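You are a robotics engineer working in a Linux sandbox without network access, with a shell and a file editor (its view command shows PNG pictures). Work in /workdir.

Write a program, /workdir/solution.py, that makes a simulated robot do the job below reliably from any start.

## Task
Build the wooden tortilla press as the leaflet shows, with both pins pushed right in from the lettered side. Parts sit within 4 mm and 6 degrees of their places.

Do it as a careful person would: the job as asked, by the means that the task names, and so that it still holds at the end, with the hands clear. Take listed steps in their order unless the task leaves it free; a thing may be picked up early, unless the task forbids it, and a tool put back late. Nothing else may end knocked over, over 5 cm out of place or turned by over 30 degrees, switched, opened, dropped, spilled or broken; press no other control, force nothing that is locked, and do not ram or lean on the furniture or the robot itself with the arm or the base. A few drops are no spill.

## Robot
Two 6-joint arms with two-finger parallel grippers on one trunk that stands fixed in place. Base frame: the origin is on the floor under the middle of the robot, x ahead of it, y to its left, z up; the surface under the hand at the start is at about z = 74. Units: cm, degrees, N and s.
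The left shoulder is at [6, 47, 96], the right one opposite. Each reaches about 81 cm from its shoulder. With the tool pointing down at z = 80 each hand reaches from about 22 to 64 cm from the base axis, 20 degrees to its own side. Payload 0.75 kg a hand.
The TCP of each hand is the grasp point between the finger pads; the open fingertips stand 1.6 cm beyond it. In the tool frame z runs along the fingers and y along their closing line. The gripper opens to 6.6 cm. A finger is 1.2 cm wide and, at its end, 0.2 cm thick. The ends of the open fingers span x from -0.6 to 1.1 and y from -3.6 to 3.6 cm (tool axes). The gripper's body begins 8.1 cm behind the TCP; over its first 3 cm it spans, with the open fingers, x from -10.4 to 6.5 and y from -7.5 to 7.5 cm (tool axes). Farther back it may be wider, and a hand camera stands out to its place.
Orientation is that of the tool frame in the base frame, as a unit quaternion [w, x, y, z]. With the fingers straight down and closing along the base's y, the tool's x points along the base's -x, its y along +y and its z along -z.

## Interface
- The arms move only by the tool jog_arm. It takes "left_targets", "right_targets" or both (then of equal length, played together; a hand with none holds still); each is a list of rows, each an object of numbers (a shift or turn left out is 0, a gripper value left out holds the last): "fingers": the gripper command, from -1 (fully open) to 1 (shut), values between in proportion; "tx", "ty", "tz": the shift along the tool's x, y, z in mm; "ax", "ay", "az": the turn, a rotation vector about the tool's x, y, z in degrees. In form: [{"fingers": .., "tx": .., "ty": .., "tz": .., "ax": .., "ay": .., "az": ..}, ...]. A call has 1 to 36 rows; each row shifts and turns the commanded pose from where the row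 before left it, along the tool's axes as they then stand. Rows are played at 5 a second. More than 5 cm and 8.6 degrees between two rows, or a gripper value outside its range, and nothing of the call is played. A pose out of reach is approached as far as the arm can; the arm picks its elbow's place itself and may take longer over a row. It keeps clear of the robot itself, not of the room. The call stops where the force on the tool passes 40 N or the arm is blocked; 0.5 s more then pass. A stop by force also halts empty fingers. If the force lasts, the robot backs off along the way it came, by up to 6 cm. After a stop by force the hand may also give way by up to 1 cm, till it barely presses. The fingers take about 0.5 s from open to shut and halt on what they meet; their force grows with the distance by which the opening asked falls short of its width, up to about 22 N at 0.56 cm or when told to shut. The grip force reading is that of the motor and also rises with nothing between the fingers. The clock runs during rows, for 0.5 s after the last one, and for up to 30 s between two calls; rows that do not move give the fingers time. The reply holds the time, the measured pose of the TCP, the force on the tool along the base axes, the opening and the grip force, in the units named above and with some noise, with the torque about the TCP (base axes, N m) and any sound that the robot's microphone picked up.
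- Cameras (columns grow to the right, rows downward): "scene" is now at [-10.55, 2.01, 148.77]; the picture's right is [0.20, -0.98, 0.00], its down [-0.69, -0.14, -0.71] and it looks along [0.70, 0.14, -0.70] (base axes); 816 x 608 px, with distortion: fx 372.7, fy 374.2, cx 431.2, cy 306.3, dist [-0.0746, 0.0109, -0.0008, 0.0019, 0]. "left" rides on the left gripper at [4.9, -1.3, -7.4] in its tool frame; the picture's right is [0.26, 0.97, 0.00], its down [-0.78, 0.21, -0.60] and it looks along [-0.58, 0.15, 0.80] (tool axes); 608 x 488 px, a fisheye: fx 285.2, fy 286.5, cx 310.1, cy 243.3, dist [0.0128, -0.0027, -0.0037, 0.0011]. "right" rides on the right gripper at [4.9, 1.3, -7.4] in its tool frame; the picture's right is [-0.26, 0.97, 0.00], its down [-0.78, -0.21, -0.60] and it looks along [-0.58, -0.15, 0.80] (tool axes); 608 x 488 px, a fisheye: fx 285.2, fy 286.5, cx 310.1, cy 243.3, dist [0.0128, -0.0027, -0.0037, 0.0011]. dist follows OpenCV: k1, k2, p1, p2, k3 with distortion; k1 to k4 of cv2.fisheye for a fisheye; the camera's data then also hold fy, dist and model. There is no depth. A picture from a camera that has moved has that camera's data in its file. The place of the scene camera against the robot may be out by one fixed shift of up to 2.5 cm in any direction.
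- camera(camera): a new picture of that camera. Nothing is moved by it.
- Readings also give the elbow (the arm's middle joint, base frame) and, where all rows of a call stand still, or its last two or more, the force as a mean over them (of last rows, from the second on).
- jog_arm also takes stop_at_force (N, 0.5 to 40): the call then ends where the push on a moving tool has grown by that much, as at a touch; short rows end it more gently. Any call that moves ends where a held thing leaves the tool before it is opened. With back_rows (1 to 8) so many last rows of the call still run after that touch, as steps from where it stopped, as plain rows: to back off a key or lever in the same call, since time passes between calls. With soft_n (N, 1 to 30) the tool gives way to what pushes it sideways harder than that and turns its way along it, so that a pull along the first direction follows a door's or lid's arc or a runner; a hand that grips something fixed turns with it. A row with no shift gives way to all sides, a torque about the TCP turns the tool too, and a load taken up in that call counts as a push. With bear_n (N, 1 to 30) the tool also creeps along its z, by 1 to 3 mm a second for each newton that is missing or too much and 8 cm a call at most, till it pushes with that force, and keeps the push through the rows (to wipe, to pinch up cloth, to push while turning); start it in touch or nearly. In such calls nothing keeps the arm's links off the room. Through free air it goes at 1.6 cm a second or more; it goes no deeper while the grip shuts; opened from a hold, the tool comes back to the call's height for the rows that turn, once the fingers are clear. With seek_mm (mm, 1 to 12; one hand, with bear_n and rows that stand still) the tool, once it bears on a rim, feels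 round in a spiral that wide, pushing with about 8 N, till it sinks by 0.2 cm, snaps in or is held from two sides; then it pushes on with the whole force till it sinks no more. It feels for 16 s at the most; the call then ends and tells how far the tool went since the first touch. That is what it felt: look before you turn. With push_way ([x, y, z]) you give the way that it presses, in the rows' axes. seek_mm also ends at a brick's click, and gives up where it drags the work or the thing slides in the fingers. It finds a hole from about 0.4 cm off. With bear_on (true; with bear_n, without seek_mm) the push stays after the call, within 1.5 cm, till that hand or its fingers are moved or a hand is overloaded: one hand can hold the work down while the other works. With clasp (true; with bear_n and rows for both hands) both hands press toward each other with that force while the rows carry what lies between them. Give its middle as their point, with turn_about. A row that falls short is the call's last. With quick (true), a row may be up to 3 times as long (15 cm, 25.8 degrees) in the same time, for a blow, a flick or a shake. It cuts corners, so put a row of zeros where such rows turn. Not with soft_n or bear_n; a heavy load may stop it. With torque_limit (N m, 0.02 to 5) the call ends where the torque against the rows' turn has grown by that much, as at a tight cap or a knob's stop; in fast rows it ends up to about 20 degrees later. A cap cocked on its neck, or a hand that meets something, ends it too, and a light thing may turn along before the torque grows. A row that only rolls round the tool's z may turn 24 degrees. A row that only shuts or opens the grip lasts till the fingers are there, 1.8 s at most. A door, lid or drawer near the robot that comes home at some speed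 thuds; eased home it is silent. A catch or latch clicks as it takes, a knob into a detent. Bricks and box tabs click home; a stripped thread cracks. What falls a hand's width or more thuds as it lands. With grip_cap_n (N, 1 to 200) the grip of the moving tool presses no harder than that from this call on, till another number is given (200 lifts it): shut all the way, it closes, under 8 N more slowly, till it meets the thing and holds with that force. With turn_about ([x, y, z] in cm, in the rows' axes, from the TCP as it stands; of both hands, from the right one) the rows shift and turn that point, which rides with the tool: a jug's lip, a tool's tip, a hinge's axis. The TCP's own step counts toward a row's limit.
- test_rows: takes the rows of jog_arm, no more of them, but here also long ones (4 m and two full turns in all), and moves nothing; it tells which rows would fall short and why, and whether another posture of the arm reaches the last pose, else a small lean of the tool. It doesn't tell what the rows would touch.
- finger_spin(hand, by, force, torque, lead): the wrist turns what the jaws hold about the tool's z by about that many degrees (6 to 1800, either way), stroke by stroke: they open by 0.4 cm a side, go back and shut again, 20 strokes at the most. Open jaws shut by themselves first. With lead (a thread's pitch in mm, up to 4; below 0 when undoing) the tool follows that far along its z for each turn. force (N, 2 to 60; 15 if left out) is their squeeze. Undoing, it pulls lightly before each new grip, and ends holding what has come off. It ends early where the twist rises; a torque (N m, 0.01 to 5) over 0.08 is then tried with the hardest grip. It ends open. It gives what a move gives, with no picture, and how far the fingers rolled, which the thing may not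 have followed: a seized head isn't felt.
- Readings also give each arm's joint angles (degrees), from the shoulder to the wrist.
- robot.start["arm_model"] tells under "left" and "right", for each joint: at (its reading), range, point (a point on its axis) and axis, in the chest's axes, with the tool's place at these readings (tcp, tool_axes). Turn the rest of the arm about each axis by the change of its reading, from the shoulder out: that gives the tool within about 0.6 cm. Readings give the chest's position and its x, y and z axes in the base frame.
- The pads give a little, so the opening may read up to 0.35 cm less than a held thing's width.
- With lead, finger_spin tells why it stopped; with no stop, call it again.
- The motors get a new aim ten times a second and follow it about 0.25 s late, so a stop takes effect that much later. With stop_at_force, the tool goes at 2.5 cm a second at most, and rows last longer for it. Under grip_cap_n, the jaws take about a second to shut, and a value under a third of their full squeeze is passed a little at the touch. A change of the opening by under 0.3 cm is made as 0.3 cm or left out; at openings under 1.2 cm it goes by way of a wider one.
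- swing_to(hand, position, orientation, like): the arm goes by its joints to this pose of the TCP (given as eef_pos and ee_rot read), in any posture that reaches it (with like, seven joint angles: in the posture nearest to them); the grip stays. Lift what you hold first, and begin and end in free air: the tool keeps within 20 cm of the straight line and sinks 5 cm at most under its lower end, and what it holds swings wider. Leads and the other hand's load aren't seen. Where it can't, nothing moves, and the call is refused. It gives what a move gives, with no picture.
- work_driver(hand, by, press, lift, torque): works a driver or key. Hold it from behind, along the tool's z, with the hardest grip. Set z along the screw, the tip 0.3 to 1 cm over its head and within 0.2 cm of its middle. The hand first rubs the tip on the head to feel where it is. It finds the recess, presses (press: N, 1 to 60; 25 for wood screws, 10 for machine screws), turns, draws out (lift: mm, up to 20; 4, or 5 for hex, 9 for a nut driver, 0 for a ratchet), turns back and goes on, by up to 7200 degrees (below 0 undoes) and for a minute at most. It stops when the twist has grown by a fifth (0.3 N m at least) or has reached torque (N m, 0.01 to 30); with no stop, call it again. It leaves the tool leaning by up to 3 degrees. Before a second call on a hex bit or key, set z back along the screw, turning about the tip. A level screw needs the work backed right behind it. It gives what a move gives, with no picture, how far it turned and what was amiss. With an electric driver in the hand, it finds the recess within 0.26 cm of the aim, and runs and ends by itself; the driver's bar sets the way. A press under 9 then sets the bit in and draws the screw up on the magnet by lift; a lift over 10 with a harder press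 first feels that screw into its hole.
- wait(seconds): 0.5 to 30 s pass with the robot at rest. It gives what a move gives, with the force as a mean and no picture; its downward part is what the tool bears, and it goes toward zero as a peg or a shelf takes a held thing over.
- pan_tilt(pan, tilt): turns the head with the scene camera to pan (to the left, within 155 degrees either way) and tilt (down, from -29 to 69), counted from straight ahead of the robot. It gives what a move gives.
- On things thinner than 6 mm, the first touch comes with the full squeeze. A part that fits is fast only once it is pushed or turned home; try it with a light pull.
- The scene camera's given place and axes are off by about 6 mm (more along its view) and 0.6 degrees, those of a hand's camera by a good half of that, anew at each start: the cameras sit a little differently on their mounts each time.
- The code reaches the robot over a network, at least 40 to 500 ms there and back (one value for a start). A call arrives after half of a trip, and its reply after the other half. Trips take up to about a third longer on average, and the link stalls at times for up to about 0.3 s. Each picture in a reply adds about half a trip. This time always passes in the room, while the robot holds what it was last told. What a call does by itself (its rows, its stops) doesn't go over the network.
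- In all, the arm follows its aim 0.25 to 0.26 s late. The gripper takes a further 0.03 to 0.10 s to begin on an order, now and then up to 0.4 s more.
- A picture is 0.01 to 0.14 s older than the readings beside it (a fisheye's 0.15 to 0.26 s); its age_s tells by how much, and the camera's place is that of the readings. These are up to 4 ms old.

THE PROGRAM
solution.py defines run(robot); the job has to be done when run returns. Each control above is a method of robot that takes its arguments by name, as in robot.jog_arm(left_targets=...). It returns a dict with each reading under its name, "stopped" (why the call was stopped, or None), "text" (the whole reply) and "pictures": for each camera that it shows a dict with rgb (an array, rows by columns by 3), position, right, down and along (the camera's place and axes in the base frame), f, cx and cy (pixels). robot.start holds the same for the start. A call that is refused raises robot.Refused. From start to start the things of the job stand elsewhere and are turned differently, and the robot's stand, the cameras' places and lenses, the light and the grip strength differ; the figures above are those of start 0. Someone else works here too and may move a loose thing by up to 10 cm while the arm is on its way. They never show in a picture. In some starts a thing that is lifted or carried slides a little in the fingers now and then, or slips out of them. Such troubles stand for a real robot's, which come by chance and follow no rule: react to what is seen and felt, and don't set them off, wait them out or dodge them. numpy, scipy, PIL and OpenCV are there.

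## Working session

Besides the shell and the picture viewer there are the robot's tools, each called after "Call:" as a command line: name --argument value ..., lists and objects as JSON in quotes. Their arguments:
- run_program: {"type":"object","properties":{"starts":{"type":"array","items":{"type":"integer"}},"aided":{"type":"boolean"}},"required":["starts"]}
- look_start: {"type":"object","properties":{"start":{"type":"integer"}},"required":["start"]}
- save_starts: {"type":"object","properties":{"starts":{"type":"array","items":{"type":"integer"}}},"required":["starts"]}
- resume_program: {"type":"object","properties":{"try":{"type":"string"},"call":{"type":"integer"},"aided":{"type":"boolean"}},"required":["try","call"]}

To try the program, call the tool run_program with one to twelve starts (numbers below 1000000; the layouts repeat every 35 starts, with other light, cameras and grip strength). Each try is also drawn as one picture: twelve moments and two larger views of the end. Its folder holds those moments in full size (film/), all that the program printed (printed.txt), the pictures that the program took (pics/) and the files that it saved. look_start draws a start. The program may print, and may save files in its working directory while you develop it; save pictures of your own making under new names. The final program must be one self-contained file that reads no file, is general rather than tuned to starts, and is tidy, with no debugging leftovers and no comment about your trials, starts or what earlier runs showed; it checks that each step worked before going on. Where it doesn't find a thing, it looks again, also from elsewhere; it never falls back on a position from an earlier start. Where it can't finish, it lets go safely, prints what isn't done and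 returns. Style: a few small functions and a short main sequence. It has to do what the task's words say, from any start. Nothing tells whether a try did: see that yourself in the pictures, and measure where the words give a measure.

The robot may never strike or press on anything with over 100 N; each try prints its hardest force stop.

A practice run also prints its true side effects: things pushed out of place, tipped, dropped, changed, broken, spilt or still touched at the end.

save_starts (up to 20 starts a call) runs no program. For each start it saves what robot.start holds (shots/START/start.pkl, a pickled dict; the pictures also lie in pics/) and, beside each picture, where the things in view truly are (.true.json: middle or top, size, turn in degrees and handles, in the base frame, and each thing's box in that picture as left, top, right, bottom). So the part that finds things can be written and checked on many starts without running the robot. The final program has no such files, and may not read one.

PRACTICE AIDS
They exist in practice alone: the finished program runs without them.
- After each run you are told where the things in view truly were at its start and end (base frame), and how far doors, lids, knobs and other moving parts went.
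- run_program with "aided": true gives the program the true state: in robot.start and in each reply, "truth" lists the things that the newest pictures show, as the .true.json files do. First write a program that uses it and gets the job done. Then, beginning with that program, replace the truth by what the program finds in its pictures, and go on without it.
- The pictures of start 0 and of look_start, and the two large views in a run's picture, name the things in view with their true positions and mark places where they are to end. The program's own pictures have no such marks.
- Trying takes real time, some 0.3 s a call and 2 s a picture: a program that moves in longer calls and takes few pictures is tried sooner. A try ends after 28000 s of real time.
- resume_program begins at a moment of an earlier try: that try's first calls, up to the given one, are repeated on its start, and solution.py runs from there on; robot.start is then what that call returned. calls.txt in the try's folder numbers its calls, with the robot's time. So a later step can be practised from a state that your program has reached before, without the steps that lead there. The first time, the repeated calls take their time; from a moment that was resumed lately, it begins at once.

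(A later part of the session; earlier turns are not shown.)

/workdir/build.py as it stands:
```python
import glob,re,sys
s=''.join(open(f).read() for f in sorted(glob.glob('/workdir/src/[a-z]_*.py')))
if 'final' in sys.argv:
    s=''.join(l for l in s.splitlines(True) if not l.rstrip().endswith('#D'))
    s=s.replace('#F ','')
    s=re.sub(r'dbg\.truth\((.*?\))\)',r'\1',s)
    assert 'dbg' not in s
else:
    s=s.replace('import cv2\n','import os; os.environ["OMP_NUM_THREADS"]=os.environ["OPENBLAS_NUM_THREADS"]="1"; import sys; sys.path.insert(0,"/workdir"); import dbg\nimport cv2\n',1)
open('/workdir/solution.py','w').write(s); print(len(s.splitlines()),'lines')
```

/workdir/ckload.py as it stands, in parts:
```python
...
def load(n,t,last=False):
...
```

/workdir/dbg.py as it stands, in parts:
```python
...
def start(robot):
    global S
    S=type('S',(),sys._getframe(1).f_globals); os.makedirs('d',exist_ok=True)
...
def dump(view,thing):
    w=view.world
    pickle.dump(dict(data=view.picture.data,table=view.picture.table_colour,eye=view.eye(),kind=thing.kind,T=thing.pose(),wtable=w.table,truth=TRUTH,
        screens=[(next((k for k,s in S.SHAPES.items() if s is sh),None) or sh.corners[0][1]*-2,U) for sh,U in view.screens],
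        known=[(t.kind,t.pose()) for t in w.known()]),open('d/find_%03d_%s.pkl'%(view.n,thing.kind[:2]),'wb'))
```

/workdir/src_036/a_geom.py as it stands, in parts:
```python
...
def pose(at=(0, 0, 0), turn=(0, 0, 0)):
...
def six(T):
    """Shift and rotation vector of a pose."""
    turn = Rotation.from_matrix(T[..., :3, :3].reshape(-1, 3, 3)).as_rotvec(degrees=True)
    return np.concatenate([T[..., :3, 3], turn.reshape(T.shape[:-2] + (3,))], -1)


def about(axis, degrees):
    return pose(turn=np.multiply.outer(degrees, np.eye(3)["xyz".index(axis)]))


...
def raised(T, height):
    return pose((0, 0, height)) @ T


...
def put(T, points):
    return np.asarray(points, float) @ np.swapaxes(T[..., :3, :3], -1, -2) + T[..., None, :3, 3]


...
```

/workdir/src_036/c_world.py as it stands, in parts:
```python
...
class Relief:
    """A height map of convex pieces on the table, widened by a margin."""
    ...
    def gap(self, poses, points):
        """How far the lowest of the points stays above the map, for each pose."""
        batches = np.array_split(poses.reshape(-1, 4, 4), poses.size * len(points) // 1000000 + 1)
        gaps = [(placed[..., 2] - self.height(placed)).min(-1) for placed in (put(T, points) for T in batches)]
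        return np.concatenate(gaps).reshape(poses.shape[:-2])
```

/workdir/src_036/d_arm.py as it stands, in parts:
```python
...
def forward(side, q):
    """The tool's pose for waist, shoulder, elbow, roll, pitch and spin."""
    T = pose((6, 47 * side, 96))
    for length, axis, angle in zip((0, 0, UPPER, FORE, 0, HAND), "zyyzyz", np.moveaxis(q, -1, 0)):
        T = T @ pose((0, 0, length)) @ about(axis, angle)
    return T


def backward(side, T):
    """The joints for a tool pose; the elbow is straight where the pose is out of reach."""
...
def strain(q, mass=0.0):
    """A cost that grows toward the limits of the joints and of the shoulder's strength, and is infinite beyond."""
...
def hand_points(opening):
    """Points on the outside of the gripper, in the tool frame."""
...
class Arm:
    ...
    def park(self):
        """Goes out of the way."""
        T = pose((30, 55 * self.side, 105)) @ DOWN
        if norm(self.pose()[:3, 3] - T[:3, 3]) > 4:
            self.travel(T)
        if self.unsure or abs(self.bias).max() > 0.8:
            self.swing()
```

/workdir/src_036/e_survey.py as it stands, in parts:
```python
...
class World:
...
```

```bash
cd /workdir && cat src/e_survey.py; ls runs | tail -15; cat runs/036_start211/printed.txt; tail -40 runs/037*/log.txt
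```

```text
# ---------------------------------------------------------------- the table as a whole

def pieces_of(things):
    return [piece for thing in things for piece in thing.pieces()]


def find_table(picture):
    """The nearest and the farthest corner of the part of the table top that matters."""
    xs, ys = np.arange(20, 92), np.arange(-80, 85)
    points = put(inv(picture.pose), grid(xs, ys, [TABLE]))
    grey = (sample(picture.tones["grey"], picture.pixels(points)) > 0.45) & picture.shows(points)
    grey = cv2.morphologyEx(np.uint8(grey).reshape(len(xs), -1), cv2.MORPH_OPEN, np.ones((4, 4)))
    patches = cv2.connectedComponentsWithStats(grey)[2][1:]
    y, x, width, depth, _ = patches[patches[:, 4].argmax()]
    return np.array([[xs[x], ys[y]], [xs[x] + depth, ys[y] + width]])


class World:
    RANK = {"base": 3, "plate": 2, "lever": 2, "tall post": 1, "short post": 1}

    def __init__(self, robot):
        self.robot, self.belief, self.seats = robot, Belief(), make_seats()
        self.arms = [Arm(self, "left"), Arm(self, "right")]
        self.things = [Thing(self.belief, kind) for kind in (
            "base", "leaflet", "pin rest", "plate", "lever", *["tall post", "short post", "pin"] * 2)]
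        self.base, self.site, self.table, self.lettered, self.inspected = self.things[0], None, None, 0.0, False
        self.head = self.belief.block([1.5, 1.5, 1.5, 0.5, 0.5, 0.5])

    def look(self, pan):
        """A view from the scene camera."""
        self.robot.pan_tilt(pan=pan, tilt=42)
        picture = Picture(dbg.truth(self.robot.camera(camera="scene"))["pictures"]["scene"])
        self.belief.loosen(self.head, [0.1, 0.1, 0.1, 0.05, 0.05, 0.05])
        if self.table is None:
            self.table = find_table(picture)
        return View(self, picture, lambda x: pose(x[..., self.head][..., :3]) @ picture.pose
                    @ pose(turn=x[..., self.head][..., 3:]))

    def doubt_head(self):
        """Allows that the scene camera is out by a shift, and with it all that it has placed on the table."""
        starts = np.array([self.head.start, *(t.block.start for t in self.things if t.carrier is None)])
        for rows in starts, starts + 1:
            self.belief.P[np.ix_(rows, rows)] += 1.5 ** 2

    def known(self):
        return [t for t in self.things if not t.lost and not getattr(t.carrier, "lost", False)]

    def loose(self, kind=None):
        """The parts of a kind that lie on the table; without a kind, all that may be cleared away."""
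        return [t for t in self.known() if t.carrier is None and (t.kind == kind if kind else t.kind in self.RANK)]

    def seated(self):
        return [seat.part for seat in self.seats if seat.part]

    def obstacles(self, thing):
        """What must not be moved to make way for a thing."""
        return [t for t in self.known() if t is not thing and t.carrier is None
                and self.RANK.get(t.kind, 9) >= self.RANK.get(thing.kind, 0)]

    def work_room(self, margin):
        """The room that the base takes up at its site, and that the posts need at its ends."""
        return [put(self.site, box(-x, x, -y, y, 0, 3).reshape(-1, 3)) for x, y in np.add([(12, 8.5), (17, 5)], margin)]

    def relief(self, margin, *without):
        return Relief(pieces_of(t for t in self.known() if t not in without), margin)

    def reliefs(self, *without):
        return [self.relief(margin, *without) for margin in (0.25, 1.5)]

    def fixed_reliefs(self, *without):
        """The reliefs of the things that are never cleared away."""
        return self.reliefs(*self.loose(), *self.seated(), *without)


def candidates(view, thing, rest):
    """The spots at which a thing, lying in this way on the table or on the base, best matches its tone."""
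    picture, shape, world, to_eye = view.picture, thing.shape, view.world, inv(view.eye())
    step, middle, found = {"pin": 0.5, "leaflet": 2}.get(thing.kind, 1), put(rest, [shape.middle])[0], []
    cells = grid(*(np.arange(*ends, step) for ends in world.table.T + [(2, 0), (4, -4)]), [0.0])
    cells[:, 2] = Relief(pieces_of(t for t in world.known() if t is world.base), 0).height(cells) + middle[2]
    middles = put(to_eye, cells)
    ok = sample(cv2.blur(picture.tones[shape.tone], (5, 5)), picture.pixels(middles)) > 0.3
    ok[ok] = picture.shows(middles[ok], view.others(thing))
    for tile in np.unique(cells[ok] // 15, axis=0):
        here = ok & (cells // 15 == tile).all(1)
        band = 0.9 * step * picture.data["f"] / norm(middles[here][0])
        for yaw in range(-36, 37 if thing.kind == "leaflet" else 324, 12):
            poses = pose(cells[here], (0, 0, yaw)) @ pose(-middle) @ rest
            scores = picture.contrast(shape, to_eye @ poses, band=band)
            found.append((scores.max(), poses[scores.argmax()]))
    return [T for _, T in sorted(found, key=lambda f: -f[0])[:10]]


def tumbles(world, thing, count=400):
    """Poses in which a dropped thing may have come to rest on or against others, near where it fell."""
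    shape, T, big, random = thing.shape, thing.pose(), thing.kind in DRAGS, np.random.default_rng()
    fall, scatter = (*put(T, [shape.middle])[0, :2], heading(T)), (3.5, 3.5, 15 if big else 90)
    places, rests = on_table(*random.normal(fall, scatter, (count, 3)).T), RESTS[thing.kind][not big:]
    rests = random.choice([pose(-put(rest, [shape.middle])[0]) @ rest for rest in rests], count)
    poses = places[:, None] @ pose(turn=grid(*[np.arange(-45, 46, 7.5)] * 2, [0])) @ rests[:, None]
    cloud = grid(*np.linspace(shape.corners.min(0) + 0.01, shape.corners.max(0) - 0.01, 11).T)
    gaps = world.relief(0).gap(poses, cloud[shape.inside(cloud)])
    return pose(np.outer(-gaps.max(1), (0, 0, 1))) @ poses[range(count), gaps.argmax(1)]


def match(view, thing, T, shape, doubt=lying(0.8, 8), spreads=(2.5, 1.5, 1)):
    """Draws a shape onto the picture from a thing's rough pose: how well edges and tone then fit, and its pose."""
    to_eye, others, axes = inv(view.eye()), view.others(thing), np.kron(np.eye(2), T[:3, :3])
    prior = axes.T @ np.diag(np.square(doubt)) @ axes
    edges, error, _ = snap(view.picture, shape, to_eye @ T, prior, others, np.zeros(6), spreads)
    T = T @ pose6(error)
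    tone = view.picture.contrast(shape, (to_eye @ T)[None], others, 2)[0]
    return (edges + tone) / 2, T, edges, tone


def mistaken(view, thing, T):
    """Whether a post of the other length fits better, with its foot or its top at the same spot of the picture."""
    if "post" not in thing.kind:
        return False
    rival = SHAPES["tall post" if thing.kind == "short post" else "short post"]
    top, rival_top = put(T, [(0, 0, thing.shape.top), (0, 0, rival.top)])
    ray = top - view.eye()[:3, 3]
    shift = top - rival_top + ray * (rival_top - top)[2] / ray[2]
    best = max(match(view, thing, U, rival)[0] for U in (T, pose(shift) @ T))
    dbg.log("      rival", thing.kind, best, "own", match(view, thing, T, thing.shape)[0])  #D
    return best > max(match(view, thing, T, thing.shape)[0] + 0.06, 0.6)


def find(view, thing, enough):
    """Searches the whole table for a thing. A spot where it has just been missed is left to another view to judge."""
    thing.dropped and dbg.dump(view, thing)  #D
    found = [(score - 0.05 * min(i, 1), T, lying(5, 10)) for i, rest in enumerate(RESTS[thing.kind])
             for score, T, _, _ in (match(view, thing, T, thing.shape) for T in candidates(view, thing, rest))]
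    if thing.dropped and all(score < enough for score, _, _ in found):
        matches = [match(view, thing, T, thing.shape, ANYHOW * 0.7, (4, 2, 1)) for T in tumbles(view.world, thing)]
        found += [(0.85 * edges + 0.15 * tone + 0.03, T, ANYHOW) for _, T, edges, tone in matches]
    dbg.found(view, thing, found)  #D
    missed, thing.misses = thing.misses > 15, 0.0
    for score, T, doubt in sorted(found, key=lambda f: -f[0]):
        if score > enough * (0.6 if thing.kind == "leaflet" else 1) and not mistaken(view, thing, T):
            if not missed or norm(put(T - thing.pose(), [thing.shape.middle])) > 2:
                turned = thing.kind == "base" and thing.anchor is not None and T[:3, 0] @ thing.pose()[:3, 0] < 0
                thing.settle(T @ about("z", 180 * turned), doubt)
                thing.lost = not view.measure(thing, enough=0.3, wide=False)
            return


def lettering(view):
    """How much more the base's -y side looks lettered than its +y side: the label is paler than the wood."""
    T, evidence = inv(view.eye()) @ view.world.base.pose(), 0
    for side in -1, 1:
        spots = grid(np.arange(-11, 11.1, 0.5), [8.52 * side], [0.8, 1.2, 1.6, 2.0])
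        points = put(T, spots)
        shown = view.picture.shows(points, view.others(view.world.base))
        cream = sample(view.picture.cream, view.picture.pixels(points))
        label, ends = cream[shown & (abs(spots[:, 0]) < 6)], cream[shown & (abs(spots[:, 0]) > 7)]
        if len(label) > 30 and len(ends) > 20 and unit(-points.mean(0)) @ T[:3, 1] * side > 0.25:
            paler = np.percentile(label, 60) - np.percentile(ends, 60)
            dbg.log("  label", side, paler, unit(-points.mean(0)) @ T[:3, 1] * side)  #D
            evidence -= side * np.clip(paler - 0.36, -0.3, 0.3)
    return evidence
035_start152
035_start153
036_start210
036_start211
036_start212
036_start213
036_start214
036_start215
036_start216
036_start217
036_start218
036_start219
036_start220
036_start221
037_start211
the right arm was stopped: stopped in row 19 (right hand): the held thing left the tool; the commanded pose is now the measured one
it found no way there; nothing moved
it found no way there; nothing moved
it found no way there; nothing moved
it found no way there; nothing moved
it found no way there; nothing moved
Not done: short post 1, short post 2, tall post 1, tall post 2, plate, pin 1, lever, pin 2
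 393.3       pic 18 short post 0.92 n 176 e [ 0.   -0.01 -0.01 -0.02 -0.01 -0.  ] sd [0.06 0.05 0.07 0.13 0.13 0.6 ]
 393.3       rival short post 0.70 own 0.92
 393.3       pic 18 pin 0.94 n 117 e [ 0.01  0.   -0.    0.    0.01 -0.  ] sd [0.07 0.04 0.07 0.14 0.14 0.32]
 393.3       pic 18 tall post 0.93 n 209 e [ 0.01 -0.01  0.01  0.01 -0.02  0.01] sd [0.05 0.08 0.05 0.14 0.26 0.14]
 393.3       rival tall post 0.80 own 0.91
 393.3       pic 18 short post 0.91 n 150 e [ 0.01 -0.   -0.01 -0.04 -0.01 -0.03] sd [0.07 0.02 0.08 0.12 0.13 0.57]
 393.3       rival short post 0.75 own 0.93
 393.3       pic 18 pin 0.95 n 115 e [ 0.   -0.   -0.    0.    0.01  0.02] sd [0.07 0.04 0.07 0.13 0.13 0.33]
 393.3 hop tall post right 8.62 inf [ 34.95 -46.46] [ 54.95 -54.46] [  0.     0.8    9.   -69.28 -69.28 -69.28]
 403.4       pic 19 tall post 0.92 n 107 e [-0.02 -0.   -0.01 -0.01  0.03 -0.01] sd [0.01 0.05 0.02 0.24 0.12 0.25]
 403.4       rival tall post 0.76 own 0.90
 405.5     SHORT wanted [   5.69   10.67  142.82    1.48   23.41 -161.54] at [ 26.03 -44.8   79.26  -4.25  -1.84 165.83] time: 405.5 | left_eef_pos: [30.65, 55.27, 104.94] | left_ee_rot: [0.013, -0.03, 0.999, 0.02] | left_contact_force: [0.3, -0.3, 0.3] | left_ft_torque: [-0.02, 0.02, -0.02] | left_gripper_width: 6.6 | left_finger_force: 0.0 | left_joint angles: [-17.2, -20.0, 0.0, 112.6, -1.7, 85.4, -13.7] | left_elbow: [1.52, 45.6, 126.21] | right_eef_pos: [25.97, -44.72, 81.55] | right_ee_rot: [-0.015, 0.992, -0.122, 0.025] | right_contact_force: [1.8, 1.1, 3.9] | right_ft_torque: [-0.01, 0.15, -0.04] | right_gripper_width: 6.58 | right_finger_force: 0.1 | right_joint angles: [5.6, -6.8, 0.0, 153.2, 1.8, 30.3, -161.9] | right_elbow: [8.38, -46.78, 126.5] | right hand out of reach, approached as far as the arm can: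 row 3 (row 3: the arm would meet the robot's body; short by 0.5 cm and 0.0 degrees) | right joints allow a turn about the tool's z of: [330.0, -10.0] | chest position: [0.01, -0.0, 95.98] | chest axes: [[1.0, 0.0, 0.0], [0.0, 1.0, 0
 405.5     lag right [-0.09 -6.23 -0.83  0.33  6.9  -0.36] F [1.8 1.1 3.9] q [   6.    4.  142.    2.   30. -162.]
 405.5 TROUBLE it found no way there; nothing moved
 411.8 CHECKPOINT
 411.8       pic 20 base 0.95 n 493 e [-0.    0.06  0.09 -0.02  0.01 -0.02] sd [0.02 0.06 0.07 0.11 0.13 0.12]
 411.8   label 1 1.47 0.54
 411.8       pic 20 pin rest 0.94 n 122 e [-0.01 -0.01 -0.03 -0.    0.02 -0.  ] sd [0.04 0.07 0.08 0.14 0.13 0.4 ]
 411.8       pic 20 plate 0.85 n 493 e [ 0.    0.02 -0.06 -0.09  0.01 -0.04] sd [0.03 0.07 0.07 0.12 0.12 0.17]
 411.8       pic 20 lever 0.93 n 276 e [-0.    0.   -0.   -0.02  0.01  0.02] sd [0.04 0.07 0.07 0.14 0.13 0.2 ]
 411.8       pic 20 tall post 0.94 n 209 e [-0.01 -0.01 -0.01 -0.01  0.    0.03] sd [0.06 0.04 0.08 0.12 0.13 0.49]
 411.8       rival tall post 0.81 own 0.96
 411.8       pic 20 short post 0.93 n 176 e [-0.   -0.   -0.01 -0.02 -0.01 -0.01] sd [0.06 0.05 0.07 0.13 0.13 0.6 ]
 411.8       rival short post 0.70 own 0.93
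 411.8       pic 20 pin 0.94 n 117 e [-0.01 -0.   -0.    0.    0.01  0.01] sd [0.07 0.04 0.07 0.14 0.14 0.32]
 411.8       pic 20 tall post 0.94 n 209 e [ 0.02 -0.01  0.    0.01 -0.07  0.01] sd [0.05 0.08 0.05 0.14 0.25 0.14]
 411.8       rival tall post 0.80 own 0.92
 411.8       pic 20 short post 0.91 n 150 e [ 0.01 -0.01 -0.01 -0.05 -0.01 -0.05] sd [0.07 0.02 0.08 0.12 0.13 0.57]
 411.8       rival short post 0.75 own 0.94
 411.8       pic 20 pin 0.94 n 115 e [-0.    0.   -0.    0.    0.01 -0.03] sd [0.07 0.04 0.07 0.13 0.13 0.33]
 411.8 hop tall post right 8.61 inf [ 34.96 -46.46] [ 54.96 -54.46] [  0.     0.8    9.   -69.28 -69.28 -69.28]
 422.0       pic 21 tall post 0.94 n 105 e [-0.02 -0.01 -0.01 -0.02 -0.04  0.  ] sd [0.01 0.05 0.02 0.24 0.12 0.25]
 422.0       rival tall post 0.77 own 0.90
 424.0     SHORT wanted [   5.73   10.68  142.8     1.45   23.42 -161.37] at [ 26.03 -44.79  79.26  -4.22  -1.82 165.73] time: 424.0 | left_eef_pos: [30.65, 55.27, 104.94] | left_ee_rot: [0.013, -0.03, 0.999, 0.02] | left_contact_force: [-1.0, 0.3, 0.0] | left_ft_torque: [0.0, 0.0, 0.02] | left_gripper_width: 6.6 | left_finger_force: 0.0 | left_joint angles: [-17.2, -20.0, 0.0, 112.6, -1.7, 85.4, -13.7] | left_elbow: [1.52, 45.6, 126.21] | right_eef_pos: [26.03, -44.59, 81.48] | right_ee_rot: [-0.016, 0.993, -0.114, 0.026] | right_contact_force: [1.2, -0.6, 4.3] | right_ft_torque: [-0.05, 0.19, 0.06] | right_gripper_width: 6.58 | right_finger_force: 0.0 | right_joint angles: [5.8, -6.4, 0.0, 153.1, 2.1, 30.0, -162.9] | right_elbow: [8.5, -46.68, 126.5] | right hand out of reach, approached as far as the arm can: row 3 (row 3: the arm would meet the robot's body; short by 0.5 cm and 0.0 degrees) | right joints allow a turn about the tool's z of: [340.0, -10.0] | chest position: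 [0.01, -0.0, 95.98] | chest axes: [[1.0, 0.0, 0.0], [0.0, 1.0, 0.0], 
 424.0     lag right [ 0.08 -5.88 -0.91  0.66  6.6  -1.53] F [ 1.2 -0.6  4.3] q [   6.    5.  142.    2.   30. -163.]
 424.0 TROUBLE it found no way there; nothing moved
 430.2 CHECKPOINT
 430.2 left offsets [ 0.93 -0.07  0.24 -1.51  1.84  4.36] [0.17 0.31 0.48 0.15 0.26 0.44] bias [-0.04 -0.   -0.02 -0.19 -0.06  0.1   0.07  0.01 -0.16 -0.02  0.22  0.16]
 430.2 right offsets [ 1.32  0.52 -0.32 -3.99  0.17 -0.11] [0.2  0.2  0.34 0.12 0.19 0.39] bias [ 0.47 -0.16 -0.08 -0.2   0.04 -0.27  0.32 -0.26 -0.3   0.    0.11 -0.34]
 430.2 real s 429.93
```

```bash
cd /workdir && cat dbg.py; grep -h "SHORT" runs/*/log.txt | cut -c1-330 | tail -60
```

```text
import numpy as np,cv2,pickle,os,sys,time
np.set_printoptions(precision=2,suppress=True,linewidth=200)
S=None; N=[0]; T0=time.time(); TRUTH=[]; NOW=[0.]; SAVE=True; REC=[]
def log(*a):
    with open('log.txt','a') as f: print('%6.1f'%NOW[0],*[('%.2f'%x if isinstance(x,(float,np.floating)) else x) for x in a],file=f)
def start(robot):
    global S
    S=type('S',(),sys._getframe(1).f_globals); os.makedirs('d',exist_ok=True)
def truth(r):
    global TRUTH,PREV
    PREV=TRUTH; TRUTH=r.get('truth') or []; return r
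PREV=[]; TEXT=['']
def true_rel(world,things):
    # true middles in the true base's frame, less the believed ones' seats
    al=TRUTH+PREV; b=[t for t in al if 'base' in t['name']]
    if not b: return ''
    B=S.on_table(b[0]['centre'][0],b[0]['centre'][1],b[0]['yaw'])
    if B[:3,0]@world.base.pose()[:3,0]<0: B=B@S.about('z',180)
    out=[]
    for th in things:
        m=S.put(th.pose(),[th.shape.middle])[0]; c=[t for t in al if th.kind.split()[0] in t['name'] and 'rest' not in t['name']]
        if not c: continue
        t=min(c,key=lambda t:np.linalg.norm(m-t['centre']))
        if np.linalg.norm(m-t['centre'])>2.5: continue
        p=S.put(np.linalg.inv(B),[t['centre']])[0]; q=S.put(np.linalg.inv(world.base.pose()),[m])[0]
        out.append('%s %.2f %.2f %.2f (e %.2f %.2f %.2f) y%.0f t%s'%(th.kind[:2],*p,*(q-p),(t['yaw']-S.heading(B)+45)%90-45,t['tilt']))
    return ' | '.join(out)
def true_pose(t):
    n=t['name']; x,y,z=t['centre']; T=S.on_table(x,y,t['yaw'])
    for k in('base','short','tall','plate','lever','leaflet','pin rest'):
        if k in n:
            T[2,3]=z-t['size'][2]/2
            if k=='plate': T=T@S.pose((1.7,0,0))
            if k=='leaflet': T=T@S.about('z',90)@S.pose((-9.65,0,0))
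            return k+' post'*(k in('short','tall')),T
    if n=='wooden pin': T=T@S.about('z',90)@S.pose((-3.65,0,0)); T[2,3]=z; return 'pin',T
    return None,None
def seed(world,r,lying):
    for t in r['truth']:
        k,T=true_pose(t); free=[x for x in world.things if x.kind==k and x.anchor is None]
        if free: free[0].settle(T,lying(0.5,2))
def flush():
    if REC:
        v=REC.pop(); im=v.im
        if im.shape[1]==2*608: im=np.ascontiguousarray(im[::-1,::-1])
        for i,t in enumerate(v.notes): cv2.putText(im,t,(5,25+25*i),0,0.8,(0,255,255),2)
        cv2.imwrite('d/%03d.jpg'%v.n,im,[1,88])
def view(v):
    flush(); v.n=N[0]; N[0]+=1; v.notes=['%d t=%.0f'%(v.n,NOW[0])]; REC.append(v)
    v.im=cv2.resize((255*(v.picture.data['rgb'][...,::-1]/255.)**0.7).astype(np.uint8),None,fx=2,fy=2,interpolation=cv2.INTER_CUBIC)
def dots(v,shape,T,others,col):
    for p in (v.picture.outline(shape,T,others)[0]+.5)*2-.5: cv2.circle(v.im,(int(p[0]*8),int(p[1]*8)),9,col,-1,cv2.LINE_AA,3)
def fitted(v,thing,T,error,cov,score,enough):
    o=v.others(thing); dots(v,thing.shape,T@S.pose6(error),o,(0,255,0) if score>=enough else (0,0,255))
    if score<enough: dots(v,thing.shape,T,o,(255,128,0))
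    v.notes.append('%s %.2f'%(thing.kind,score))
    log('      pic',v.n,thing.kind,score,'n',len(v.picture.outline(thing.shape,T,o)[0]),'e',error,'sd',np.sqrt(np.diag(cov)))
    if SAVE: pickle.dump(dict(data=v.picture.data,table=v.picture.table_colour,kind=thing.kind,T=T,error=error,score=score,prior=sys._getframe(1).f_locals.get('prior'),
        others=[(next((k for k,s in S.SHAPES.items() if s is sh),None) or sh.corners[0][1]*-2,U) for sh,U in o]),open('d/%03d_%d.pkl'%(v.n,len(v.notes)-1),'wb')) if score<0.8 else None
    flush(); REC.append(v)
def moved(arm,r):
    NOW[0]=r['time']; TEXT[0]=r['text']
    if r['stopped']: log('STOPPED',r['stopped'],r[arm.name+'_contact_force'])
    s=[l for l in r['text'].split('\n') if any(w in l for w in('sound','thud','click','heard','microphone'))]
    if s: log('SOUND',s)
    arm.force=np.array(r[arm.name+'_contact_force'])
def finish(world):
    flush()
    for a in world.arms: log(a.name,'offsets',world.belief.x[a.offsets],np.sqrt(np.diag(world.belief.P))[a.offsets],'bias',a.bias.ravel())
    log('real s',time.time()-T0)
def followed(arm,last,free):
    e=arm.q-last
    if abs(e).max()>6: log('    SHORT wanted',last,'at',S.six(S.forward(arm.side,last)@S.DOWN),TEXT[0][:900].replace('\n',' | '))
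    if abs(e).max()>1.2 or np.linalg.norm(arm.force)>28: log('    lag',arm.name,e,'F',arm.force,'q',np.round(arm.q))
def state(ins):
    B=ins.base.pose(); a,b=ins.miss(); e=S.six(np.linalg.inv(ins.target(0))@ins.arm.load.pose())
    off=(S.put(ins.arm.load.pose(),ins.noses)-S.put(ins.target(0),ins.noses))[0]@B[:3,:3]
    g=[s.offset(S.HOLES[s.kind])[:2] for s in ins.seat.meets[:3]]
    if TRUTH: log('    true',true_rel(ins.arm.world,[ins.arm.load]+[s.part for s in ins.seat.meets[:3]]))
    log('    at',off,np.round(e[3:],1),'base',np.r_[B[:2,3],S.heading(B)],*g,'F',np.round(ins.arm.force))
def inspected(world):
    log('INSPECT',*['%s %.2f'%(s.name.replace(' ','').replace('post',''),s.fault()) for s in world.seats if s.part])
    if TRUTH: log('    true',true_rel(world,world.seated()))
def seated(world,seat,goal):
    B=np.linalg.inv(world.base.pose()); T=B@seat.part.pose()
    log('SEATED',seat.name,T[:3,3]-goal[:3,3],np.round(S.six(np.linalg.inv(goal)@T)[3:],1),'base',np.r_[world.base.pose()[:2,3],S.heading(world.base.pose())])
    if TRUTH: log('    true',true_rel(world,[seat.part]+[s.part for s in seat.meets[:3]]))
def tapped(arm,end,thing):
    log('    at tap',(arm.pose()-end)[:3,3]@(thing.carrier or thing).pose()[:3,:3],'F',np.round(arm.force))
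SEATED0=[]
def checkpoint(world):
    SEATED0.append(len(world.seated()))
    if os.path.exists('/workdir/tmp/stopafter') and SEATED0[-1]>SEATED0[0]: sys._getframe(1).f_globals['next_step']=lambda w:False
    r=world.robot; world.robot=None
    for a in world.arms: a.robot=None
    def plain(o):
        return {k:v for k,v in o.__dict__.items() if k not in('belief','world','shape','carrier','load','part','tools','cost','robot','meets')}
    obj=world.things+world.arms
    st=dict(x=world.belief.x,P=world.belief.P,things=[plain(t) for t in world.things],arms=[plain(a) for a in world.arms],
        carriers=[None if t.carrier is None else obj.index(t.carrier) for t in world.things],parts=[None if s.part is None else obj.index(s.part) for s in world.seats],
        world={k:v for k,v in world.__dict__.items() if isinstance(v,(np.ndarray,float,int))})
    world.robot=r
    for a in world.arms: a.robot=r
    q=np.round(np.r_[world.arms[0].q,world.arms[1].q],2)
    os.makedirs('/workdir/tmp/ck',exist_ok=True); pickle.dump(st,open('/workdir/tmp/ck/%s_%.1f.pkl'%(os.getcwd().split('start')[-1],NOW[0]),'wb')); log('CHECKPOINT')
def restore(robot):
    import glob
    t=robot.start['time']
    if t<1: return None
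    fs=glob.glob('/workdir/tmp/ck/%s_*.pkl'%os.getcwd().split('start')[-1])
    if not fs or os.path.exists('/workdir/tmp/fresh'):
        NOW[0]=t; r=robot.wait(seconds=0.5); r['pictures']={c:robot.camera(camera=c)['pictures'][c] for c in('left','right')}
        class Shim:
            start=r
        w=S.World(Shim); w.robot=robot
        for a in w.arms: a.robot=robot
        return w
    f=min(fs,key=lambda f:abs(float(f[:-4].split('_')[-1])-t)); st=pickle.load(open(f,'rb'))
    NOW[0]=t; log('restored',f)
    st0=robot.start; r=robot.wait(seconds=0.5); r['pictures']={c:robot.camera(camera=c)['pictures'][c] for c in('left','right')}
    class Shim:
        start=r
    w=S.World(Shim); w.robot=robot; obj=w.things+w.arms
    for s in w.seats: s.pushes_left=8
    for o,d in zip(obj,st['things']+st['arms']): o.__dict__.update(d)
    if os.path.exists('/workdir/tmp/markdrop'):
        for t in w.things: t.dropped|=t.lost
    for a in w.arms: a.robot=robot; a.read(r)
    for t,c in zip(w.things,st['carriers']): t.carrier=None if c is None else obj[c]
    for s,p in zip(w.seats,st['parts']): s.part=None if p is None else obj[p]
    w.belief.x,w.belief.P=st['x'],st['P']; w.__dict__.update(st['world'])
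    if os.path.exists('/workdir/tmp/reset'):
        w.base.settle(S.flat(w.base.pose()),S.lying(0.3,1))
        for s in w.seats:
            if s.part: s.part.settle(w.base.pose()@s.at,S.PLAY[s.kind],w.base)
    return w
def nearest_truth(kind,T):
    best=None
    for t in TRUTH:
        k,U=true_pose(t)
        if k==kind:
            m=S.SHAPES[k].middle; d=(S.put(T,[m])-S.put(U,[m]))[0]; a=S.heading(T)-S.heading(U); per=180 if k in('base','pin rest') or 'post' in k else 360
            r=np.r_[d,(a+per/2)%per-per/2]
            if best is None or np.linalg.norm(d)<np.linalg.norm(best[:3]): best=r
    return best
def found(view,thing,best):
    best=[b[:2] for b in best]
    if not best: return log('  find',thing.kind,'nothing')
    best=sorted(best,key=lambda b:-b[0]); m=thing.shape.middle; p=lambda T:S.put(T,[m])[0]
    far=[b[0] for b in best if np.linalg.norm(p(b[1])-p(best[0][1]))>3]
    log('  find',thing.kind,best[0][0],'next',far[0] if far else 0.,'at',np.round(p(best[0][1]),1),'up %.1f'%best[0][1][2,2],'yaw %.0f'%S.heading(best[0][1]),'err',nearest_truth(thing.kind,best[0][1]))
DROPS=None; PENDING=[False]
def drop(arm,rows):
    # practice experiment: opens the fingers part way through a carry; tmp/drop holds "kind fraction" lines or "random"
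    global DROPS
    if DROPS is None:
        DROPS={}; txt=open('/workdir/tmp/drop').read().strip() if os.path.exists('/workdir/tmp/drop') else ''
        if txt.startswith('random'):
            r=np.random.default_rng(int(os.getcwd().split('start')[-1])); ks=txt.split(',')[1:]
            DROPS={k:r.uniform(.55,.98) for k in ks}
        elif txt: DROPS={l.rsplit(' ',1)[0]:float(l.split()[-1]) for l in txt.split('\n')}
    fr=sys._getframe(3)
    if arm.load and arm.load.kind in DROPS and fr.f_code.co_name=='travel' and fr.f_back.f_code.co_name=='run':
        f=DROPS.pop(arm.load.kind); n=min(int(len(rows)*f),len(rows)-1); PENDING[0]=True; log('TESTDROP',arm.load.kind,f,n,len(rows))
        return rows[:n]+[dict(rows[n],fingers=-0.9)]+rows[n+1:n+3]
    return rows
def dropped(arm):
    if PENDING[0]:
        PENDING[0]=False; arm.aim,arm.unsure=arm.q-arm.lag(arm.q),True; raise S.Trouble('test drop')
def dump(view,thing):
    w=view.world
    pickle.dump(dict(data=view.picture.data,table=view.picture.table_colour,eye=view.eye(),kind=thing.kind,T=thing.pose(),wtable=w.table,truth=TRUTH,
        screens=[(next((k for k,s in S.SHAPES.items() if s is sh),None) or sh.corners[0][1]*-2,U) for sh,U in view.screens],
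        known=[(t.kind,t.pose()) for t in w.known()]),open('d/find_%03d_%s.pkl'%(view.n,thing.kind[:2]),'wb'))
 308.1     SHORT wanted [   5.62   10.63  142.88    1.53   23.38 -161.63] at [ 26.   -44.82  79.26  -4.24  -1.86 165.81] time: 308.1 | left_eef_pos: [30.72, 55.27, 104.82] | left_ee_rot: [0.012, -0.03, 0.999, 0.019] | left_contact_force: [0.7, 0.4, 0.7] | left_ft_torque: [0.01, 0.0, -0.02] | left_gripper_width: 6.6 | left_finger
 327.3     SHORT wanted [   5.66   10.62  142.89    1.5    23.38 -161.53] at [ 25.99 -44.81  79.26  -4.24  -1.85 165.77] time: 327.3 | left_eef_pos: [30.7, 55.28, 104.86] | left_ee_rot: [0.012, -0.03, 0.999, 0.019] | left_contact_force: [0.7, 0.6, -1.0] | left_ft_torque: [-0.01, 0.02, 0.02] | left_gripper_width: 6.6 | left_finge
 350.1     SHORT wanted [   5.66   11.47  142.95    1.41   22.45 -161.47] at [ 26.01 -44.83  78.96  -4.28  -1.77 165.78] time: 350.1 | left_eef_pos: [30.66, 55.27, 104.91] | left_ee_rot: [0.012, -0.03, 0.999, 0.019] | left_contact_force: [0.2, -0.2, -0.6] | left_ft_torque: [0.02, 0.0, -0.03] | left_gripper_width: 6.6 | left_fing
 368.8     SHORT wanted [   5.72   10.69  142.83    1.49   23.37 -161.49] at [ 26.02 -44.79  79.25  -4.25  -1.85 165.8 ] time: 368.8 | left_eef_pos: [30.66, 55.27, 104.93] | left_ee_rot: [0.013, -0.03, 0.999, 0.019] | left_contact_force: [-0.6, -0.1, -0.2] | left_ft_torque: [-0.01, -0.01, -0.01] | left_gripper_width: 6.6 | left_
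 387.1     SHORT wanted [   5.67   10.7   142.83    1.47   23.36 -161.55] at [ 26.02 -44.81  79.24  -4.25  -1.83 165.83] time: 387.1 | left_eef_pos: [30.65, 55.27, 104.94] | left_ee_rot: [0.013, -0.03, 0.999, 0.019] | left_contact_force: [0.8, 0.2, 0.8] | left_ft_torque: [0.05, 0.0, 0.02] | left_gripper_width: 6.6 | left_finger_
 405.5     SHORT wanted [   5.69   10.67  142.82    1.48   23.41 -161.54] at [ 26.03 -44.8   79.26  -4.25  -1.84 165.83] time: 405.5 | left_eef_pos: [30.65, 55.27, 104.94] | left_ee_rot: [0.013, -0.03, 0.999, 0.02] | left_contact_force: [0.3, -0.3, 0.3] | left_ft_torque: [-0.02, 0.02, -0.02] | left_gripper_width: 6.6 | left_fing
 424.0     SHORT wanted [   5.73   10.68  142.8     1.45   23.42 -161.37] at [ 26.03 -44.79  79.26  -4.22  -1.82 165.73] time: 424.0 | left_eef_pos: [30.65, 55.27, 104.94] | left_ee_rot: [0.013, -0.03, 0.999, 0.02] | left_contact_force: [-1.0, 0.3, 0.0] | left_ft_torque: [0.0, 0.0, 0.02] | left_gripper_width: 6.6 | left_finger_f
```

```bash
cd /workdir && python3 build.py && cp solution.py tmp/devsol.py && cat > solution.py <<'EOF'
import sys,pickle
sys.path.insert(0,'/workdir'); sys.path.insert(0,'/workdir/tmp')
import devsol as S, numpy as np
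def run(robot):
    S.dbg.start(robot)
    S.dbg.S=S
    w=S.World(robot)
    for a in w.arms: a.park()
    rng=np.random.default_rng(1); out=[]; rel=S.Relief([],0.25)
    for a in w.arms:
        n=0
        while n<260:
            at=np.array([rng.uniform(19,38),a.side*rng.uniform(-10,70),rng.uniform(75.5,92)])
            T=S.pose(at)@S.about('z',rng.uniform(0,360))@S.about('y',rng.uniform(-60,60))@S.DOWN
            if rng.random()<0.3: T=T@S.about('x',rng.uniform(-25,25))
            q=S.backward(a.side,T)
            if not np.isfinite(S.strain(q)) or rel.gap(T,S.hand_points(5))<0.1: continue
            n+=1
            qup=S.backward(a.side,S.raised(T,10))
            if abs(qup-q).max()>70: qup=q+[0,-10,-10,0,10,0]
            way=np.vstack([np.linspace(a.q,qup.clip(*S.LIMITS),12),np.linspace(qup.clip(*S.LIMITS),q,6)[1:]])
            P=S.forward(a.side,way); st=S.six(np.linalg.inv(P[:-1])@P[1:])
            rows=[dict(zip(("tx","ty","tz","ax","ay","az"),map(float,r*(10,10,10,1,1,1)))) for r in st]
            try: t=robot.test_rows(**{a.name+'_targets':rows})['text']
            except robot.Refused as e: t='REFUSED '+str(e)
            out.append((a.side,q,t))
    pickle.dump(out,open('map.pkl','wb'))
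    for o in out[:12]: print(o)
EOF
```

```text
1923 lines
```

Call:
run_program --starts '[211]' --aided true

```text
start 211: the program ran to its end; ended at 191 s after 524 calls; force stops 0; side effects: none; picture: runs/038_start211/film.png
truly, at the start (base frame, cm): wooden press base middle [44.5, -7.0, 75.4], turned -100.0 degrees; short wooden post middle [44.5, 13.1, 77.6], turned 62.0 degrees; short wooden post middle [37.5, 31.0, 77.6], turned 41.0 degrees; tall wooden post middle [29.7, -0.7, 79.0], turned -53.0 degrees; tall wooden post middle [34.0, -38.5, 79.0], turned -70.0 degrees; wooden press plate middle [59.4, 21.4, 76.6], turned -98.0 degrees; wooden press lever middle [62.5, -24.1, 75.3], turned 98.0 degrees; wooden pin middle [45.6, -28.8, 76.2], turned -92.0 degrees; wooden pin middle [45.3, -35.2, 76.2], turned -92.0 degrees; pin rest middle [45.6, -32.1, 75.0], turned -92.0 degrees
truly, at the end (base frame, cm): wooden press base middle [44.5, -7.0, 75.4], turned -100.0 degrees; short wooden post middle [44.5, 13.1, 77.6], turned 62.0 degrees; short wooden post middle [37.5, 31.0, 77.6], turned 41.0 degrees; tall wooden post middle [29.7, -0.7, 79.0], turned -53.0 degrees; tall wooden post middle [34.0, -38.5, 79.0], turned -70.0 degrees; wooden press plate middle [59.4, 21.4, 76.6], turned -98.0 degrees; wooden press lever middle [62.5, -24.1, 75.3], turned 98.0 degrees; wooden pin middle [45.6, -28.8, 76.2], turned -92.0 degrees; wooden pin middle [45.3, -35.2, 76.2], turned -92.0 degrees; pin rest middle [45.6, -32.1, 75.0], turned -92.0 degrees; husk tamale middle [38.0, -88.8, 76.8], turned -90.0 degrees
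(1, array([-30.19,  41.27,  83.67, -19.36,  79.83, -32.45]), 'every row is in reach')
(1, array([ -65.12,   28.18,   92.05,    0.49,   61.5 , -166.31]), 'every row is in reach')
(1, array([ -19.54,   31.09,  107.84,   37.65,   68.77, -142.04]), 'every row is in reach')
(1, array([-65.75,  64.72,  32.63,   3.42,  95.77,  14.6 ]), 'every row is in reach')
(1, array([-56.68,  31.83,  83.1 ,   1.26,  64.43, 119.37]), 'every row is in reach')
(1, array([ 57.28,  10.01, 131.21, -27.7 ,  68.83, 151.07]), 'every row is in reach')
(1, array([ 15.39,  -0.42, 120.89,   1.58,  57.88, -39.62]), 'every row is in reach')
(1, array([ 14.  ,  29.99, 122.01, -51.35,  46.15, 139.79]), 'every row is in reach')
(1, array([-21.76,  45.32,  95.13, -62.11,  74.28, -47.45]), 'every row is in reach')
(1, array([-50.69,  19.2 , 119.56, -72.24,  38.7 , 116.51]), 'every row is in reach')
(1, array([ -67.01,   31.81,  112.57,   34.83,   62.16, -133.44]), 'every row is in reach')
(1, array([-46.96,  11.98, 114.9 ,  18.89,  83.51,  26.88]), 'every row is in reach')
```

```bash
cd /workdir && python3 build.py && cat > t80.py <<'EOF'
import pickle,re,numpy as np,collections
import solution as S
np.set_printoptions(precision=1,suppress=True,linewidth=220)
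out=pickle.load(open('runs/038_start211/map.pkl','rb'))
print(collections.Counter(re.sub(r'[-\d.]+','#',t)[:110] for _,_,t in out).most_common())
for side,q,t in out:
    if 'every row' in t: continue
    T=S.forward(side,q); P=S.put(T,S.hand_points(6.6))
    d=np.hypot(P[:,0]-6,P[:,1]-47*side); i=d.argmin()
    print(side,q,T[:3,3],'near sh %.1f'%d[i],P[i],'minx %.1f'%P[:,0].min(),t[:150])
EOF
python3 t80.py
```

```text
1923 lines
[('every row is in reach', 517), ("left hand would fall short: row # (row #: the arm would meet the robot's body; short by # cm and # degrees; no", 3)]
1 [ 34.5  24.6 138.4 -48.7  69.3 162. ] [23.7 42.1 84.8] near sh 10.3 [16.3 47.8 91. ] minx 15.9 left hand would fall short: row 16 (row 16: the arm would meet the robot's body; short by 0.7 cm and 0.0 degrees; no clear posture reaches the last po
1 [ 29.2   0.  146.1 -40.3  68.3 -14.6] [19.8 40.9 87.6] near sh 5.1 [11.1 46.4 98.4] minx 11.0 left hand would fall short: row 16 (row 16: the arm would meet the robot's body; short by 1.5 cm and 0.0 degrees; no clear posture reaches the last po
1 [ 44.8  -2.7 142.3 -34.   62.2 147.5] [22.1 49.  87.1] near sh 7.6 [ 13.6  46.5 103.9] minx 11.7 left hand would fall short: row 16 (row 16: the arm would meet the robot's body; short by 0.4 cm and 0.0 degrees; no clear posture reaches the last po
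```

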